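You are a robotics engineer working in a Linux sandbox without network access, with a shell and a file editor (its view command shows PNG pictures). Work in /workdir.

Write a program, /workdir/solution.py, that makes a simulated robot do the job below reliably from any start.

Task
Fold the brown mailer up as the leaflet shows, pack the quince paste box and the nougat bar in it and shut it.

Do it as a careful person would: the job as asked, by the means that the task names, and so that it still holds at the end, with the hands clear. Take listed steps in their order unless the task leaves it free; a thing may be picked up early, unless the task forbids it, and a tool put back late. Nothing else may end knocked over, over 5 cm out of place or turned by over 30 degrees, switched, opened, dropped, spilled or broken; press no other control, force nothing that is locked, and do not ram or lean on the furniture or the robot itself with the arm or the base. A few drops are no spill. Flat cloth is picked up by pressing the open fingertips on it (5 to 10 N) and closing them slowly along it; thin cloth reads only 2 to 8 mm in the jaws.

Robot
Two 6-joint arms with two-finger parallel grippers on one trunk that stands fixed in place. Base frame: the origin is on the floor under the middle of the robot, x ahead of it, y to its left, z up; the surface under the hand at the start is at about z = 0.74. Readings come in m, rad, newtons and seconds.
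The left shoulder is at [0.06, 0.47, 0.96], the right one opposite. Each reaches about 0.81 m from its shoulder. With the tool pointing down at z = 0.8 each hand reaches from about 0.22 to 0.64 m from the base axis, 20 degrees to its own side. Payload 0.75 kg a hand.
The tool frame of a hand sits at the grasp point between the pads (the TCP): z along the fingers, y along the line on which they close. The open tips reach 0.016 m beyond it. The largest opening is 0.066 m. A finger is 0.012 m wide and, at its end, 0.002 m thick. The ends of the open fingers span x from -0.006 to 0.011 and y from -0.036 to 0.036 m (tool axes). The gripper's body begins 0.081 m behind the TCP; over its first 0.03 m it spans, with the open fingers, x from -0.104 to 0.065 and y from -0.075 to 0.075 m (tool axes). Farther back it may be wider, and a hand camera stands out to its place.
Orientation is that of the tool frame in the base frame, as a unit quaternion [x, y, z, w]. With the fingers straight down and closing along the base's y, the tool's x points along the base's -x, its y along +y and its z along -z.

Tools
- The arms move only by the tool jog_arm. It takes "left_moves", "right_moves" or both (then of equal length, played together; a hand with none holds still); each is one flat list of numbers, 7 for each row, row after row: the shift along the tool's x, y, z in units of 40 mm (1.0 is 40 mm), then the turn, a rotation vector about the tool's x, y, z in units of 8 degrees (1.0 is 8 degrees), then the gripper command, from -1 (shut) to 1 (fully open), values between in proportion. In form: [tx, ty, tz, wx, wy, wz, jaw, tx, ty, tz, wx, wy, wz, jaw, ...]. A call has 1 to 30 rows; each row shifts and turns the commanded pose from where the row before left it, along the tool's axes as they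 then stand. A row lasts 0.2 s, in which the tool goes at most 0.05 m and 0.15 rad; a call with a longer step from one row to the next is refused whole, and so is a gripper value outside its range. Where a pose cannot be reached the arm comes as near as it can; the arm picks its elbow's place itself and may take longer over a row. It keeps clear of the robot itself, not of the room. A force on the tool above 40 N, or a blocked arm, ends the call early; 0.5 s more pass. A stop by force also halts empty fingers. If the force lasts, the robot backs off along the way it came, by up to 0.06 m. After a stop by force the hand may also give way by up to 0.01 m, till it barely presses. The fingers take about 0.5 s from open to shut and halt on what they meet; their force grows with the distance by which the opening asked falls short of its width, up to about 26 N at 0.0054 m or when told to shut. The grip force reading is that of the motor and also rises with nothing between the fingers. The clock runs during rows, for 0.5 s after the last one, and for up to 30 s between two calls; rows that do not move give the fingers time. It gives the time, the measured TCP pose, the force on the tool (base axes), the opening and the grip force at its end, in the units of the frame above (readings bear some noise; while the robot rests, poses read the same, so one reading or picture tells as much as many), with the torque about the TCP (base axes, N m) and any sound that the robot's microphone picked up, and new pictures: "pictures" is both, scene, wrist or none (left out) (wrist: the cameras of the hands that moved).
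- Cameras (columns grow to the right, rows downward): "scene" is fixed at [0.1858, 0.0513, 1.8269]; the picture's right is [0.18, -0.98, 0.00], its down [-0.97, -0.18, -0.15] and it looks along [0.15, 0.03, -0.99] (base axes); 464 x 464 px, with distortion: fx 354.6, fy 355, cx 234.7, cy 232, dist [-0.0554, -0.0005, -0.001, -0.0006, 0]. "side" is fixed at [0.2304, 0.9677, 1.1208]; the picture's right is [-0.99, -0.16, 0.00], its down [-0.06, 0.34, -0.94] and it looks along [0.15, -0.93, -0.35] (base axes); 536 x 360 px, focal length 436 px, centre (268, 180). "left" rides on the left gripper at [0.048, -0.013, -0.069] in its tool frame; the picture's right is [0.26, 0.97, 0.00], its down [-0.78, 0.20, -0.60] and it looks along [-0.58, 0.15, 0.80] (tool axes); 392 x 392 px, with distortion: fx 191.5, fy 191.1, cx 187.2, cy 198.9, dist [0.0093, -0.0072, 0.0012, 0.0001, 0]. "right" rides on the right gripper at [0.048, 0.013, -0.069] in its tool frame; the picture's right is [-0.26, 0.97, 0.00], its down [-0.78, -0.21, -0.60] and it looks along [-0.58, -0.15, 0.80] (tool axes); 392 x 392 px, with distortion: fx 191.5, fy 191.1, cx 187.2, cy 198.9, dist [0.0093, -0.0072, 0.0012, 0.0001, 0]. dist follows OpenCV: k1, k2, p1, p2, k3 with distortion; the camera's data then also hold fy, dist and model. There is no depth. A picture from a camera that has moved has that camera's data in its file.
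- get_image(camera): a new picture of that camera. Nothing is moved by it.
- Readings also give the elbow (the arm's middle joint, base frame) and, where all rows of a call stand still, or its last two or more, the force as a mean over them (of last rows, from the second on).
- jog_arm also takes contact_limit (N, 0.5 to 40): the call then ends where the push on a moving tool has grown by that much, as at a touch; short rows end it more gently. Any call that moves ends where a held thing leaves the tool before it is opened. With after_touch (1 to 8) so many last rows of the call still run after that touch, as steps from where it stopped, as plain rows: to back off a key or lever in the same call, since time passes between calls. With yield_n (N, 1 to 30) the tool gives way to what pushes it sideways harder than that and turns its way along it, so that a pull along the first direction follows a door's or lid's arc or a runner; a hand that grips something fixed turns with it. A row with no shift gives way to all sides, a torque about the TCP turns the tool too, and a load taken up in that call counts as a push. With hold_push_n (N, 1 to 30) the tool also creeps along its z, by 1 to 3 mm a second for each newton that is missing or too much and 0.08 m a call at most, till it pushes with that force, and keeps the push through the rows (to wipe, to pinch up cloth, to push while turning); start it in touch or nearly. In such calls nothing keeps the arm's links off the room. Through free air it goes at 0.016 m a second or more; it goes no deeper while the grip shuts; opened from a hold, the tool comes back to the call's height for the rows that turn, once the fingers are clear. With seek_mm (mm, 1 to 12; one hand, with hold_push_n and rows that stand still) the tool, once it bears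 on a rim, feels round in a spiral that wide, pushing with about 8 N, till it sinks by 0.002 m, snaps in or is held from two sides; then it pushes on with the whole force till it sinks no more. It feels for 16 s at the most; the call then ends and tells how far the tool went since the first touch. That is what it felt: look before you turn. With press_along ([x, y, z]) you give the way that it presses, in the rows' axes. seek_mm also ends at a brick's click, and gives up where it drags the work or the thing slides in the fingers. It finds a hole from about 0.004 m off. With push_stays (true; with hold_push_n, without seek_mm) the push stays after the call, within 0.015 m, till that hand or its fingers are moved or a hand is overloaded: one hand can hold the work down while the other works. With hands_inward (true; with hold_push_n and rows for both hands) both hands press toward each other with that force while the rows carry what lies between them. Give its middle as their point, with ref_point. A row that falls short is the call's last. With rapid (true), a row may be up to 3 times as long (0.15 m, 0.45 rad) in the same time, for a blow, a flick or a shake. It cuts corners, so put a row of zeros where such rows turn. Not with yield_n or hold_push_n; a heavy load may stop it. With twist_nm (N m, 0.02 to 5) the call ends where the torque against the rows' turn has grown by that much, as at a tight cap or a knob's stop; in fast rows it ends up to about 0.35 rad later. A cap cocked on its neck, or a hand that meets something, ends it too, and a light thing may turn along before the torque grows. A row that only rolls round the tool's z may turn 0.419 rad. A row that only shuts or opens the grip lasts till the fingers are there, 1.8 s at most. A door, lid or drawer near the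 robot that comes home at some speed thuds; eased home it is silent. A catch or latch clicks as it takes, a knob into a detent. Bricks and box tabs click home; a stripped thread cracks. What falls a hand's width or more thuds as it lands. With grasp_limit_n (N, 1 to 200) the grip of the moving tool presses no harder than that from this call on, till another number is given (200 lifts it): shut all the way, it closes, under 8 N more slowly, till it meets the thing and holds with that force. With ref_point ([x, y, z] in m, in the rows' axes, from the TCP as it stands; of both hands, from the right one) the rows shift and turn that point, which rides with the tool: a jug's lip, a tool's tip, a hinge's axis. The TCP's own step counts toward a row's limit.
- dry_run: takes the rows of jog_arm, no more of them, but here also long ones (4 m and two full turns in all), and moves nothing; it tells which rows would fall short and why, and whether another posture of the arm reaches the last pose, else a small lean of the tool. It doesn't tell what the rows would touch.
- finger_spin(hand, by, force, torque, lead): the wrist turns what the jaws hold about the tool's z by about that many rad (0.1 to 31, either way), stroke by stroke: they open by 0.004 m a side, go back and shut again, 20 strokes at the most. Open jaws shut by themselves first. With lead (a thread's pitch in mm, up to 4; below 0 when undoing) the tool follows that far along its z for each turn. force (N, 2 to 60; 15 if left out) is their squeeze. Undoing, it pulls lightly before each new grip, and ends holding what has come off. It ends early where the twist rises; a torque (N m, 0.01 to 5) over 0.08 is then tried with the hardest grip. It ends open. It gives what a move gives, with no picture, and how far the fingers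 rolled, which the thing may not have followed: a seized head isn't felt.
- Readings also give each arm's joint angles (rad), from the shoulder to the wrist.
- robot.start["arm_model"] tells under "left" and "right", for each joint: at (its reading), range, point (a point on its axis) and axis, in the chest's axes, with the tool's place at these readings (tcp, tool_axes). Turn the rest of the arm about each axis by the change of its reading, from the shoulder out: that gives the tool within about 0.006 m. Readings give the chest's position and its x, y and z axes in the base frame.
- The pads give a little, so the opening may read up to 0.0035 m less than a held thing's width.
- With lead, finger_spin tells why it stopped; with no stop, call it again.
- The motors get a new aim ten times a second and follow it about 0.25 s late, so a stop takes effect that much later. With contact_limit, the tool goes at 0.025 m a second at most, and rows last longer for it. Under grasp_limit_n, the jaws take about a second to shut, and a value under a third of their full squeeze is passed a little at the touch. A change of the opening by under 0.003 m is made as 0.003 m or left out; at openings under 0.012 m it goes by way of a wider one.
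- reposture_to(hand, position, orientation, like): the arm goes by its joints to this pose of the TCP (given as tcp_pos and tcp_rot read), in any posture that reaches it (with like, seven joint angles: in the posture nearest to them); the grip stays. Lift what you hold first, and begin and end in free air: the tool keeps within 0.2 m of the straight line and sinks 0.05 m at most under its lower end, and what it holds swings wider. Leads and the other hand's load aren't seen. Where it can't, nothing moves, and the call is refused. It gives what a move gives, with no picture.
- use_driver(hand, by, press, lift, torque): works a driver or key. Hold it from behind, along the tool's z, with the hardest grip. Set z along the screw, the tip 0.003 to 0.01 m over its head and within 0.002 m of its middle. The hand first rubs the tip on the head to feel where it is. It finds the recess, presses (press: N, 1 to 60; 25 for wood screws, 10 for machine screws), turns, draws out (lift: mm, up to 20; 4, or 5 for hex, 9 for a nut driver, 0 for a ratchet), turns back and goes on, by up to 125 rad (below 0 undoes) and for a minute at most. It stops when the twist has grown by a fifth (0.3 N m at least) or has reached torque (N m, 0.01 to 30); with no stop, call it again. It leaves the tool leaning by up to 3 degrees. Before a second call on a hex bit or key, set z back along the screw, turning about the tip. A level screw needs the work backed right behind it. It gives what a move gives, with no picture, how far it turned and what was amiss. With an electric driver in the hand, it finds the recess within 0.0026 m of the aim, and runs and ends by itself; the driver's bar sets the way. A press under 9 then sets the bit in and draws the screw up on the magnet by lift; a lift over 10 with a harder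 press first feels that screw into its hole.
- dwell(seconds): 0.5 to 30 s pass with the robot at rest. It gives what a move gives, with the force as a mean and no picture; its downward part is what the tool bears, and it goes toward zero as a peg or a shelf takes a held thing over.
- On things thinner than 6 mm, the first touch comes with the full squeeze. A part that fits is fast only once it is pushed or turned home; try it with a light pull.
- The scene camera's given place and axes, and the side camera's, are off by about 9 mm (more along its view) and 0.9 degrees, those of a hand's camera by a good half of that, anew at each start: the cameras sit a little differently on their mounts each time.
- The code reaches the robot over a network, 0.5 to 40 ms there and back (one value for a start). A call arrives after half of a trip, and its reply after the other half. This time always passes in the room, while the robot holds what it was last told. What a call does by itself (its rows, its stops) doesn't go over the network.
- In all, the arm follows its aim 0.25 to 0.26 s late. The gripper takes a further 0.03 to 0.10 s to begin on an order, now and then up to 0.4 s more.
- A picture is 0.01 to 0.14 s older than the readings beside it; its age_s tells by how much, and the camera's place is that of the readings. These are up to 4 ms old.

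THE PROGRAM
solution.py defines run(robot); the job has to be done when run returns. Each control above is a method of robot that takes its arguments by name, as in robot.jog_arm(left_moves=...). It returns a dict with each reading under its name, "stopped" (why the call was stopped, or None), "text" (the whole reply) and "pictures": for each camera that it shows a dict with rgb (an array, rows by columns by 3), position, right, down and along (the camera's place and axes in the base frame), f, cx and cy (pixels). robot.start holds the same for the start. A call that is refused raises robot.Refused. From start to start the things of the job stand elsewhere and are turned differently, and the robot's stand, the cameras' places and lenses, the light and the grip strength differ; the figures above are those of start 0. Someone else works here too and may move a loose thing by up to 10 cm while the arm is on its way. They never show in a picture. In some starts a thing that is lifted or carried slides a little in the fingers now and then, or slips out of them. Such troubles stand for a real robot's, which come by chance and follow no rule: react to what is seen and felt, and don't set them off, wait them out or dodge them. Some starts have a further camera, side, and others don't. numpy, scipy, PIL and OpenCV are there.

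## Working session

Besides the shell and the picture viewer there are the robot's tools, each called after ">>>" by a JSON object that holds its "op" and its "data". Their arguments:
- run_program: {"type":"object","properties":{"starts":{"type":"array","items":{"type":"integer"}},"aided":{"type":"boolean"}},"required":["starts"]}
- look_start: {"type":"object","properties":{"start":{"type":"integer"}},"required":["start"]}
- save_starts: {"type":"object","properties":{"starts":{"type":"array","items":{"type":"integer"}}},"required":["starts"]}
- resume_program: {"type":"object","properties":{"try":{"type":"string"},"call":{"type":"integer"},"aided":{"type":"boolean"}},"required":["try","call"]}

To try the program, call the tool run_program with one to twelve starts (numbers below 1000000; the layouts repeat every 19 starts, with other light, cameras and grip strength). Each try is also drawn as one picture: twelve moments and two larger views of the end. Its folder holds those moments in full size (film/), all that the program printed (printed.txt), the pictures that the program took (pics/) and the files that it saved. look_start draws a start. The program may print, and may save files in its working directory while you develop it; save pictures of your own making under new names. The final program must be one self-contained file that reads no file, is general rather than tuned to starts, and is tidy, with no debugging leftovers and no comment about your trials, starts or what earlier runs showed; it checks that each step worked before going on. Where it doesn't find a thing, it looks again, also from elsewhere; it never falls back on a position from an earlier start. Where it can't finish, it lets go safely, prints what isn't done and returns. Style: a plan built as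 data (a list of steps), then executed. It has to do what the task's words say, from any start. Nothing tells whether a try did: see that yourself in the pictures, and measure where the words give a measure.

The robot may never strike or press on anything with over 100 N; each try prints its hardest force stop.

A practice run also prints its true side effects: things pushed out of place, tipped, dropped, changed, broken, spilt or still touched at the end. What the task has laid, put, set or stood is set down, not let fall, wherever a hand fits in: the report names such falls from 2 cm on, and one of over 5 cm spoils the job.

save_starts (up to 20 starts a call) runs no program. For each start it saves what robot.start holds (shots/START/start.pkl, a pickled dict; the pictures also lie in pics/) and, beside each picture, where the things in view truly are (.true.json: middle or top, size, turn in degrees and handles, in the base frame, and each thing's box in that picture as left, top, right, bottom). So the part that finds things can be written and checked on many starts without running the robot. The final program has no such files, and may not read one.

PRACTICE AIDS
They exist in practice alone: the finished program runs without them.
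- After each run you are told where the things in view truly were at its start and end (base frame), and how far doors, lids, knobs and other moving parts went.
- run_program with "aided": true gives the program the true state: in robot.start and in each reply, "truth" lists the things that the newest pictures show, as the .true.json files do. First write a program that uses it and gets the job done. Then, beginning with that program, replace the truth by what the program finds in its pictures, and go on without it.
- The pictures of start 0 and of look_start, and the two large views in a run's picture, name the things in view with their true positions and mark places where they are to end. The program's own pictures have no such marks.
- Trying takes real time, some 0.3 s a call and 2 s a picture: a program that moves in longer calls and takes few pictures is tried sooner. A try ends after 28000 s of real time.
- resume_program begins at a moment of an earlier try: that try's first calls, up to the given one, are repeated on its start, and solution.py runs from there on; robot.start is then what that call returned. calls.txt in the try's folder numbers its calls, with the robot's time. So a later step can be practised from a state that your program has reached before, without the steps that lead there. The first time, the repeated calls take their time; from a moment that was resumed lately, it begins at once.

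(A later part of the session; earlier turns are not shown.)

```bash
cd /workdir && grep -v '^[0-9]*  [LR]\[' runs/030_start7/out.txt | sed 's/ L=-43//; s/LLW=10 //; s/RBE=76 RFE=81//' | cut -c1-170
```

```text
265 resumed after  L[36, 43, 123] e[-0.2, -1.0, 1.3] F[-2, 0, -4] R[68, -180, 58] e[0.0, -1.3, -0.3] F[4, 2, -3] | M[43, -1, 0] y-1 t0 BW=74 FW=74 LBE=76 LFE=82 
located [0.391 0.019 0.74 ] -1.0
269 sync R[-2, -73, 162] e[-1.8, -3.0, -7.6] F[-6, -7, -2] | M[0, 0, 0] y-1 t0 BW=74 FW=74 LBE=76 LFE=82 
271 sync L[-2, 229, 135] e[-2.1, -0.8, -14.6] F[5, -4, -1] | M[0, 0, 0] y-1 t0 BW=74 FW=74 LBE=76 LFE=82 
275 hold R[-1, -52, 2] e[-1.2, 0.5, 0.2] F[3, 0, 34] | M[0, 0, 0] y-1 t0 BW=74 FW=74 LBE=76 LFE=82 
280 in L[1, 189, 2] e[0.6, 1.2, 0.8] F[-6, 11, 11] | M[0, 0, 0] y-1 t0 BW=74 FW=74 LBE=76 LFE=82 
281 lift 5 L[0, 188, 5] e[0.4, 0.9, -0.3] F[-7, 13, 2] | M[0, 0, 0] y-1 t0 BW=74 FW=74 LBE=76 LFE=82 LOW=2 
282 lift 15 L[1, 187, 12] e[0.5, 0.9, -0.3] F[-2, 10, -3] | M[0, 0, 0] y-1 t0 BW=74 FW=74 LBE=76 LFE=82 LIW=7 LWT=7 
283 lift 30 L[1, 182, 26] e[0.8, 2.0, -1.5] F[-4, 12, 1] | M[0, 0, 0] y-1 t0 BW=74 FW=74 LBE=76 LFE=82 LIW=14 LWT=13 
284 lift 45 L[0, 168, 42] e[0.2, -1.6, -0.8] F[6, 0, -1] | M[0, 0, 0] y-1 t0 BW=74 FW=74 LBE=76 LFE=82 LIW=37 LWT=13 
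285 lift 60 L[-2, 156, 53] e[-2.0, -1.0, -3.0] F[4, -2, -2] | M[0, 0, 0] y-1 t0 BW=74 FW=74 LBE=76 LFE=82 LIW=43 LOW=6 LWT=12 
288 off L[0, 213, 72] e[0.1, -0.3, -0.6] F[5, -4, -2] | M[0, 0, 0] y-1 t0 BW=74 FW=74 LBE=76 LFE=82 LIW=19 LWT=1 
290 ready L[0, 239, 9] e[0.3, 0.5, 0.2] F[-4, 1, 2] | M[0, 0, 0] y-1 t0 BW=74 FW=74 LIW=19 LWT=1 
292 under L[0, 213, 5] e[0.1, 0.2, -0.6] F[-4, 3, 3] | M[0, 0, 0] y-1 t0 BW=74 FW=74 LBE=76 LFE=82 LIW=19 LWT=1 
293 roll (8, 34, 42, 0, 42) L[1, 203, 31] e[0.9, 0.2, 0.6] F[1, 2, -3] | M[0, 0, 0] y-1 t0 BW=74 FW=74 LBE=76 LFE=82 LIW=29 LOW=6 LWT=5 
295 roll (17, 41, 42, 0, 42) L[0, 188, 51] e[0.4, 0.4, -1.1] F[-2, 2, -3] | M[0, 0, 0] y-1 t0 BW=74 FW=74 LBE=76 LFE=82 LIW=38 LOW=11 
296 roll (28, 46, 46, 0, 42) L[1, 168, 72] e[1.2, 1.2, 0.3] F[-1, 2, -2] | M[0, 0, 0] y-1 t0 BW=74 FW=74 LBE=76 LFE=82 LIW=41 LOW=22 
297 roll (40, 50, 52, 25, 40) L[1, 153, 74] e[0.6, -1.3, 0.9] F[0, 0, 1] | M[0, 0, 0] y-1 t0 BW=74 FW=74 LFE=82 LIW=35 LOW=43 LWT=10 
299 roll (55, 55, 60, 50, 38) L[0, 132, 70] e[-0.2, -1.6, 0.8] F[-5, 2, 2] | M[0, 0, 0] y-1 t0 BW=73 FW=74 LFE=82 LIW=32 LOW=62 LWT=8 
300 roll (70, 62, 62, 47, 36) L[0, 102, 71] e[0.4, -2.4, 1.2] F[-4, 4, 3] | M[0, 0, 0] y-1 t0 BW=72 FW=74 LFE=87 LIW=29 LOW=82 LWT=7 
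   M[0, 0, 0] y-1 t0 BW=72 FW=74 LBE=87 LFE=87 LIW=29 LOW=82 LWT=7 
302 roll (80, 74, 48, 46, 35) L[1, 86, 70] e[0.7, -2.2, 1.7] F[-1, 3, -2] | M[0, 0, 0] y-1 t0 BW=72 FW=74 LBE=104 LFE=105 LIW=32 LOW=94 LWT=9 
303 roll (88, 90, 30, 44, 35) L[2, 76, 65] e[1.9, -2.1, 4.3] F[-3, 5, 5] | M[0, 0, 0] y-1 t0 BW=72 FW=73 LBE=109 LFE=112 LIW=44 LOW=96 LWT=26 
   M[0, 0, 0] y-1 t0 BW=72 FW=73 LBE=109 LFE=112 LIW=44 LOW=96 LWT=26 
305 roll (90, 112, 12, 39, 35) L[2, 72, 59] e[2.0, -4.4, 4.9] F[-5, 6, 3] | M[0, 0, 0] y-1 t0 BW=72 FW=73 LBE=107 LFE=107 LIW=49 LOW=95 LWT=48 
306 roll (90, 135, 0, 33, 36) L[2, 72, 53] e[1.9, -7.0, 7.9] F[-4, 6, 7] | M[0, 0, 0] y-1 t0 BW=72 FW=73 LBE=106 LFE=106 LIW=70 LOW=95 LWT=47 
   M[0, 0, 0] y-1 t0 BW=72 FW=73 LBE=106 LFE=106 LIW=71 LOW=95 LWT=47 
307 squeeze 26 L[3, 75, 48] e[2.9, -6.3, 15.7] F[-5, 4, 22] | M[0, 0, 0] y-1 t0 BW=71 FW=73 LFE=101 LIW=93 LOW=93 LWT=38 
   width 0.028
308 squeeze 18 L[3, 77, 48] e[3.4, -8.1, 19.5] F[-7, 6, 23] | M[0, 0, 0] y-1 t0 BW=71 FW=73 LFE=97 LIW=103 LOW=92 LWT=34 
   width 0.0248
309 squeeze 12 L[3, 79, 48] e[3.2, -9.9, 21.8] F[-2, -1, 13] | M[0, 0, 0] y-1 t0 BW=71 FW=73 LFE=95 LIW=107 LOW=92 LWT=30 
   width 0.0238
311 squeeze 4 L[3, 81, 48] e[3.1, -11.3, 22.0] F[-1, -3, 12] | M[0, 0, 0] y-1 t0 BW=71 FW=73 LBE=89 LFE=89 LIW=111 LOW=89 LWT=30 
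   width 0.0227
312 squeeze 4 L[3, 81, 48] e[3.1, -11.3, 22.0] F[0, -2, 11] | M[0, 0, 0] y-1 t0 BW=71 FW=73 LBE=89 LFE=89 LIW=111 LOW=89 LWT=30 
   width 0.0227
   M[0, 0, 0] y-1 t0 BW=72 FW=73 LBE=89 LFE=89 LIW=111 LOW=89 LWT=30 
314 open L[0, 88, 111] e[-0.4, -1.5, 0.9] F[0, 0, -4] | M[0, 0, 0] y-1 t0 BW=72 FW=73 LBE=77 LFE=82 LIW=61 LOW=52 
   M[0, 0, 0] y-1 t0 BW=72 FW=73 LBE=77 LFE=82 LIW=61 LOW=52 LWT=23 
located [0.39  0.018 0.74 ] -1.0
```

```bash
cd /workdir; ls runs/030_start7/pics/*.png | sed 's/.*\///' | tr '\n' ' ' | tail -c 600; tail -32 runs/030_start7/calls.txt | tr '\n' ';'
```

```text
145_side.png 146_scene.png 152_left.png 154_left.png 155_left.png 156_left.png 157_left.png 158_left.png 159_left.png 161_left.png 162_left.png 163_left.png 165_left.png 166_left.png 167_left.png 168_left.png 169_side.png 170_left.png 171_left.png 172_side.png 173_left.png 174_left.png 175_side.png 176_left.png 177_left.png 178_left.png 179_left.png 181_left.png 182_side.png 183_left.png 184_side.png 186_scene.png 120 279.7 s jog_arm;121 280.7 s jog_arm;122 281.6 s jog_arm;123 282.8 s jog_arm;124 284.0 s jog_arm;125 285.1 s jog_arm;126 288.1 s jog_arm;127 290.2 s jog_arm;128 291.8 s jog_arm;129 293.3 s jog_arm;130 294.9 s jog_arm;131 296.4 s jog_arm;132 297.4 s jog_arm;133 298.7 s jog_arm;134 300.3 s jog_arm;135 300.3 s get_image;136 301.7 s jog_arm;137 303.2 s jog_arm;138 303.3 s get_image;139 304.8 s jog_arm;140 306.0 s jog_arm;141 306.0 s get_image;142 307.4 s jog_arm;143 308.3 s jog_arm;144 309.3 s jog_arm;145 310.7 s jog_arm;146 311.7 s jog_arm;147 311.7 s get_image;148 314.1 s jog_arm;149 314.1 s get_image;150 316.1 s jog_arm;151 316.1 s get_image;
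```

```bash
cd /workdir && cat st.py
```

```text
from mv import *
def setpose(g,x,y,yaw=0): g.c=np.array([x,y,.74]);g.M=rz(yaw)
def now(g,name):
    return [t['now'] for t in g.r['truth'] if t['name']=='brown mailer '+name]
def hold(g,h,p,R,jaw,N=26,side=(0,0),up=80):
    p=np.array(p,float)
    g.move(**{h:[(p+[0,0,up],R,jaw),(p+[0,0,12],R,jaw)]})
    g.move(**{h:[(p+[0,0,2],R,jaw),(p+[0,0,2],R,jaw,[0,0,-N/2]),(p+[0,0,2],R,jaw,[0,0,-N]),(p+[0,0,2],R,jaw,[*side,-N])]},v=5,tag='hold')
def unhold(g,h,up=80):
    p,R=g.goal(h);j=g.arm[h].jaw
    g.move(**{h:[(p,R,j,[0,0,-12]),(p+[0,0,1],R,j),(p+[0,0,12],R,j),(p+[0,0,up],R,j)]})
def pry(g,sg,hinge,u,r,N,top,kap,lam=5,cam=1,up=90,turn=0,N0=None):
    h='left' if sg>0 else 'right';mv=lambda wps,**k:g.move(**{h:[mirror(w,sg) for w in wps]},**k)
    f=lambda p,F=(0,0,0),t=0:fin(p,pad(u,lam-t,cam),cam,1,F);o=np.array([*hinge,0.]);U=rad(u,0);e=o+U*r;N0=N0 or N
    mv([f(e+U*10+Z*up),f(e+U*8+Z*12)])
    mv([f(e+U*5+Z*4),f(e+U*5,-2*Z),f(e+U*4-Z,-8*Z),f(e-Z,-4*Z-4*U),f(e-U-Z,-min(N0,10)*U-4*Z)]+[f(e-U-Z,-N0*U-Z*k) for k in(13,22,22,13,5)],v=3,tag='in',pic='wrist')
    n=int(np.ceil(top/5))
    mv([f(o+rad(u,a)*(r-1),-rad(u,a)*np.interp(a,[0,20],[N0,N])+rad(u,a+90)*kap*el(a)/r,min(turn,a)) for a in np.linspace(0,top,n+1)],v=50,tag='lift')
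    back=top*.4
    mv([f(o+rad(u,top)*(r-1),t=turn),f(o+rad(u,back)*(r+6),t=turn*.5),f(o+rad(u,back)*(r+15)+Z*10)],v=8,tag='off',pic='wrist')
RW=frame('wingL',dict(wingL=48))[1].T@pad((0,1),42)
def back1(g):
    H=lean(0,0,179);H0=lean(90,30,90)
    g.sync('right',[150,-100,150],H0);g.sync('left',[150,200,150],D)
    hold(g,'right',[175,-55,3],H0,1,24,(0,6))
    pry(g,1,(182,82),(0,1),52.4,14,35,KAP*99)
    u=(0,1);o=np.array([182,82,1.5]);f=scoop(g,1,(182,82),u,52.4);A=pad(u,42)
    tip=lambda a:o+rad(u,a)*52-rad(u,48)*15-rad(u,a+90)*1.5
    g.move(left=[f(tip(a)) for a in(20,30,40,48)],v=5,tag='up')
    g.move(left=[fin(o+rad(u,48)*r-rad(u,138)*2,A,1,j) for r,j in((37,0.3),(15,-.3))],v=5,tag='slide')
    g.move(left=[(o+rad(u,48)*15,A,j) for j in(-.6,-1,-1,-1)],tag='pinch',pic='wrist')
    unhold(g,'right',40)
    g.move(right=[([-15,-30,60],H,1)],w=.14)
    hold(g,'right',[-15,-15,0],H,1,26,up=40)
    g.move(left=[(*on('wingL',dict(back=b,lid=l,wingL=w),[182,97,1.5],RW),-1) for b,l,w in((15,-8,45),(35,-15,35),(60,-20,18),(80,-20,5),(102,-20,0))],v=8,w=.08,tag='lifted',pic='wrist')
    g.r=g.robot.dwell(seconds=8)
    S=dict(back=54,lid=-3)
    g.move(left=[(*on('wingL',dict(back=b,lid=l),[182,97,1.5],RW),-1) for b,l in((80,-12),(54,-3))],v=8,w=.08,tag='back')
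    g.move(left=[(*on('lid',S,[182,y,1.5],RW),0) for y in(97,97,170)],v=20,tag='open',pic='wrist')
def drag(g,h,to,yaw=0,N=15):
    """move the blank so that its centre is at base position to"""
    p,R=g.goal(h);j=g.arm[h].jaw
    Q=g.M.T@rz(yaw);d=(np.array([*to,.74])-g.c)@g.M*1000;F=d/np.linalg.norm(d)*N*.55-Z*N
    g.move(**{h:[(p,R,j,-Z*N),(p,R,j,F),(d+Q@p,Q@R,j,F),(d+Q@p,Q@R,j,F),(d+Q@p,Q@R,j,-Z*N)]},v=10,w=.03,tag='drag')
def sweep(o,u,r,a,lam,depth=12,kap=0):
    """outer fingertip position and force that hold a flap at angle a"""
    p=o+rad(u,a)*r-rad(u,max(a,90-lam))*depth-rad(u,a+90)*1.5
    p[2]=max(p[2],1.5)
    return p,rad(u,a+90)*kap*el(a)/(r-depth*(a>90-lam))
def front(g):
    HF=lean(90,25,-90)
    g.move(right=[([0,-90,130],g.goal('right')[1],-1)])
    g.sync('right',[10,-90,130],HF)
    hold(g,'right',[30,-58,0],HF,-1,26,(-8,0))
    u=(-1,0)
    g.sync('left',[-90,60,150],pad(u,5,-1))
    pry(g,1,(-56.5,-28),u,61.3,18,52,KAP*180,cam=-1)
    o=np.array([-56.5,35,1.5]);A=lambda lam:rx(-15)@pad(u,lam,-1)
    g.move(left=[fin([-130,35,30],A(8),-1),fin([-124,35,8],A(8),-1)],v=15,tag='under',pic='wrist')
    for aa in((22,30,40,50,60),(70,80,90,100),(110,120,130,140,148)):
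        w=[]
        for a in aa:
            lam=np.interp(a,[22,60],[8,15]);p,F=sweep(o,u,61.3,a,lam,np.interp(a,[22,60],[17,12]),kap=KAP*180)
            w.append(fin(p,A(lam),-1,np.interp(a,[60,120],[1,0]),F*np.interp(a,[22,60],[.3,1])))
        g.move(left=w,v=6,tag=f'push {a}',pic='wrist');g.look('side')
    g.r=g.robot.dwell(seconds=11);g.look('side')
    w=[]
    for a in(135,120,105,90,75):
        p,F=sweep(o,u,61.3,a,15);w.append(fin(p,A(15),-1,0 if a>110 else 1,rad(u,a+90)*max(0,a-90)/60*10))
    g.move(left=w+[fin(p+[-5,0,70],A(15),-1)],v=10,tag='ease',pic='wrist');g.look('side')
def back2(g):
    S=dict(back=43,lid=0);H=lean(0,0,179)
    unhold(g,'right',100)
    g.move(left=[([-40,200,170],g.goal('left')[1],1)],right=[([0,-90,130],g.goal('right')[1],-1)])
    g.sync('right',[-5,-40,130],H)
    hold(g,'right',[-10,-5,0],H,1,26,(5,0))
    g.sync('left',*on('lid',S,[185,200,20],RW))
    g.move(left=[(*on('lid',S,[185,y,1.5],RW),j) for y,j in((170,1),(66,1))],v=20,tag='on',pic='wrist')
    g.move(left=[(*on('lid',S,[185,66,1.5],RW),j) for j in(0,-.6,-1,-1)],tag='pinch',pic='wrist')
    for b,l in((52,-15),(68,-38),(82,-54),(96,-64),(108,-70),(130,-72),(150,-75)):
        F=zforce(b,l,65,20,43)
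        g.move(left=[(*on('lid',dict(back=b,lid=l),[185,66,1.5],RW),-1,F)],v=5,w=.05,tag=f'b{b} l{l} F{F.round()}',pic='wrist')
        if b==108:
            g.look('side');unhold(g,'right',80)
            g.move(right=[([-45,-40,120],H,1),([-45,-200,150],H,1)],tag='holder off',pic='wrist')
    g.look('side');g.r=g.robot.dwell(seconds=12);g.look('side')
    g.move(left=[(*on('lid',dict(back=b,lid=l),[185,66,1.5],RW),-1,zforce(b,l,65,20)*k) for b,l,k in((128,-65,.66),(108,-55,.33),(88,-42,0))],v=8,w=.08,tag='ease',pic='wrist')
    S=dict(back=88,lid=-42)
    g.move(left=[(*on('lid',S,[185,y,1.5],RW),.3) for y in(66,66,66,170)],v=20,tag='open',pic='both')
    g.look('side')
def earway(e,a,z=18,r=40):
    """closed tip pose and force that hold the left front (e=-1) or back (e=1) ear at angle a"""
    d=np.array([-e*np.sin(np.radians(a)),np.cos(np.radians(a)),0]);n=np.array([-e*d[1],e*d[0],0]);yaw=(e>0)*np.interp(a,[0,80],[0,22])
    return np.array([e*(58.5+3*(e>0)),90,z])+d*r-n*np.interp(a,[0,60,90],[10,6,5]),lean(-90+yaw,40,-90+yaw),-1,n*KAP*57*el(max(a,0))/r
HE=lean(90,8,-90)
def ear(g,sg,e,top=125):
    h='left' if sg>0 else 'right';mv=lambda wps,**k:g.move(**{h:[mirror(w,sg) for w in wps]},**k)
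    R=earway(e,0)[1];p=np.array([e*100,122,18.])
    mv([(p+[0,70,40],R,-1),(p+[0,35,5],R,-1),(p,R,-1)],v=20,tag='ear')
    for aa in((-20,0,20,40,60),(80,100,112,top)):
        mv([earway(e,a) for a in aa],v=8,tag=f'ear {aa[-1]}',pic='wrist')
    g.r=g.robot.dwell(seconds=10);g.look('side')
    p,R=earway(e,55)[:2]
    mv([earway(e,a)[:3] for a in(100,75,55)]+[(p+[0,60,40],R,-1)],v=15,tag='ear off',pic='wrist')
def ears(g,sg):
    h,o=('left','right')[::sg]
    g.sync(o,*mirror(([0,-90,150],HE),sg));g.sync(h,*mirror(([-40,220,130],earway(-1,0)[1]),sg))
    g.move(**{o:[mirror(([0,-45,90],HE,0),sg)]})
    hold(g,o,*mirror(([0,-45,0],HE),sg),0,0);p,R=g.goal(o)
    g.move(**{o:[(p+Z*2,R,1)]*2+[(p,R,1,-Z*12),(p,R,1,-Z*24)]},tag='spread')
    ear(g,sg,-1);ear(g,sg,1)
    unhold(g,o,120)
def chain(root,mid): return dict(outerL=root,topL=mid/2,innerL=mid/2)
def rollway(root,mid,lam,w,rho=40,x=0):
    """hand pose whose inner fingertip bears on the inner wall's outer face"""
    S=chain(root,mid);R=pad((0,1),lam);eps=90-lam+28;phi=root+mid
    end=on('innerL',S,[x,221.6,0])
    B=end-rad((0,1),max(phi,eps))*(62-rho)
    if B[2]<3: B=end-rad((0,1),eps)*(end[2]-3)/np.sin(np.radians(eps))
    B=B+R[:,1]*2*(phi<180-lam+20)
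    return fin(B,R,-1,w/33-1)[:3]
ROLL=[(0,25,42,0,42),(8,34,42,0,42),(17,41,42,0,42),(28,46,46,0,42),(40,50,52,25,40),(55,55,60,50,38),(70,62,62,47,36),(80,74,48,46,35),(88,90,30,44,35),(90,112,12,39,35),(90,135,0,33,36)]
def side1(g,sg):
    h,o=('left','right')[::sg];mv=lambda wps,**k:g.move(**{h:[mirror(w,sg) for w in wps]},**k)
    g.sync(o,*mirror(([0,-70,170],HE),sg));g.sync(h,*mirror(([0,230,150],D),sg))
    hold(g,o,*mirror(([0,-52,0],HE),sg),-.5,26,(0,5*sg))
    u=(0,1);r=62.1;N0,N=7,12;lam=4.5
    f=lambda p,F=(0,0,0),t=0:fin(p,pad(u,lam-t),1,1,F);o=np.array([0,159.5,0.]);U=rad(u,0);e=o+U*r
    mv([f(e+U*10+Z*90),f(e+U*8+Z*12)])
    mv([f(e+U*5+Z*4),f(e+U*5,-2*Z),f(e+U*4-Z,-8*Z),f(e-Z,-4*Z-4*U),f(e-U-Z,-N0*U-4*Z)]+[f(e-U-Z,-N0*U-Z*k) for k in(13,22,22,13,5)],v=3,tag='in',pic='wrist')
    for aa in((0,5),(10,15),(20,25,30),(35,40,45),(50,55,60)):
        mv([f(o+rad(u,a)*(r-1),-rad(u,a)*np.interp(a,[0,20,45,60],[N0,N,N,8])+rad(u,a+90)*KAP*107*el(a/2)/r,np.interp(a,[0,10,30,60],[0,10,10,0])) for a in aa],v=50,tag=f'lift {aa[-1]}',pic='wrist')
    mv([f(o+rad(u,45)*(r-1)),f(o+rad(u,25)*(r+4)),f(o+rad(u,25)*(r+18)+Z*10),f(e+U*25+Z*70)],v=8,tag='off',pic='wrist')
def side2(g,sg):
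    h,o=('left','right')[::sg];mv=lambda wps,**k:g.move(**{h:[mirror(w,sg) for w in wps]},**k)
    p,R,j=rollway(*ROLL[0])
    mv([(p+[0,35,50],R,-1),(p+[0,25,3],R,-1)],tag='ready')
    mv([(p,R,-1)],v=6,tag='under',pic='wrist')
    for s in ROLL[1:]:
        p,R,j=rollway(*s);F=np.array([0,-3,0]) if s[0]>30 else np.zeros(3)
        mv([(p,R,j,F)],v=6,w=.07,tag=f'roll {s}',pic='wrist')
        if s[1] in(62,90,135): g.look('side')
    for w,z in((26,32),(18,28),(12,26),(4,26),(4,26)):
        mv([(*fin([0,94.6,z],D,1,w/33-1)[:3],[0,-3,0])]*2,v=6,tag=f'squeeze {w}',pic='wrist');g.say('   width',g.arm[h].width)
    g.look('side')
    mv([([0,89,26],D,0)]*3+[([0,89,110],D,0)],v=15,tag='open',pic='wrist');g.look('side')
```

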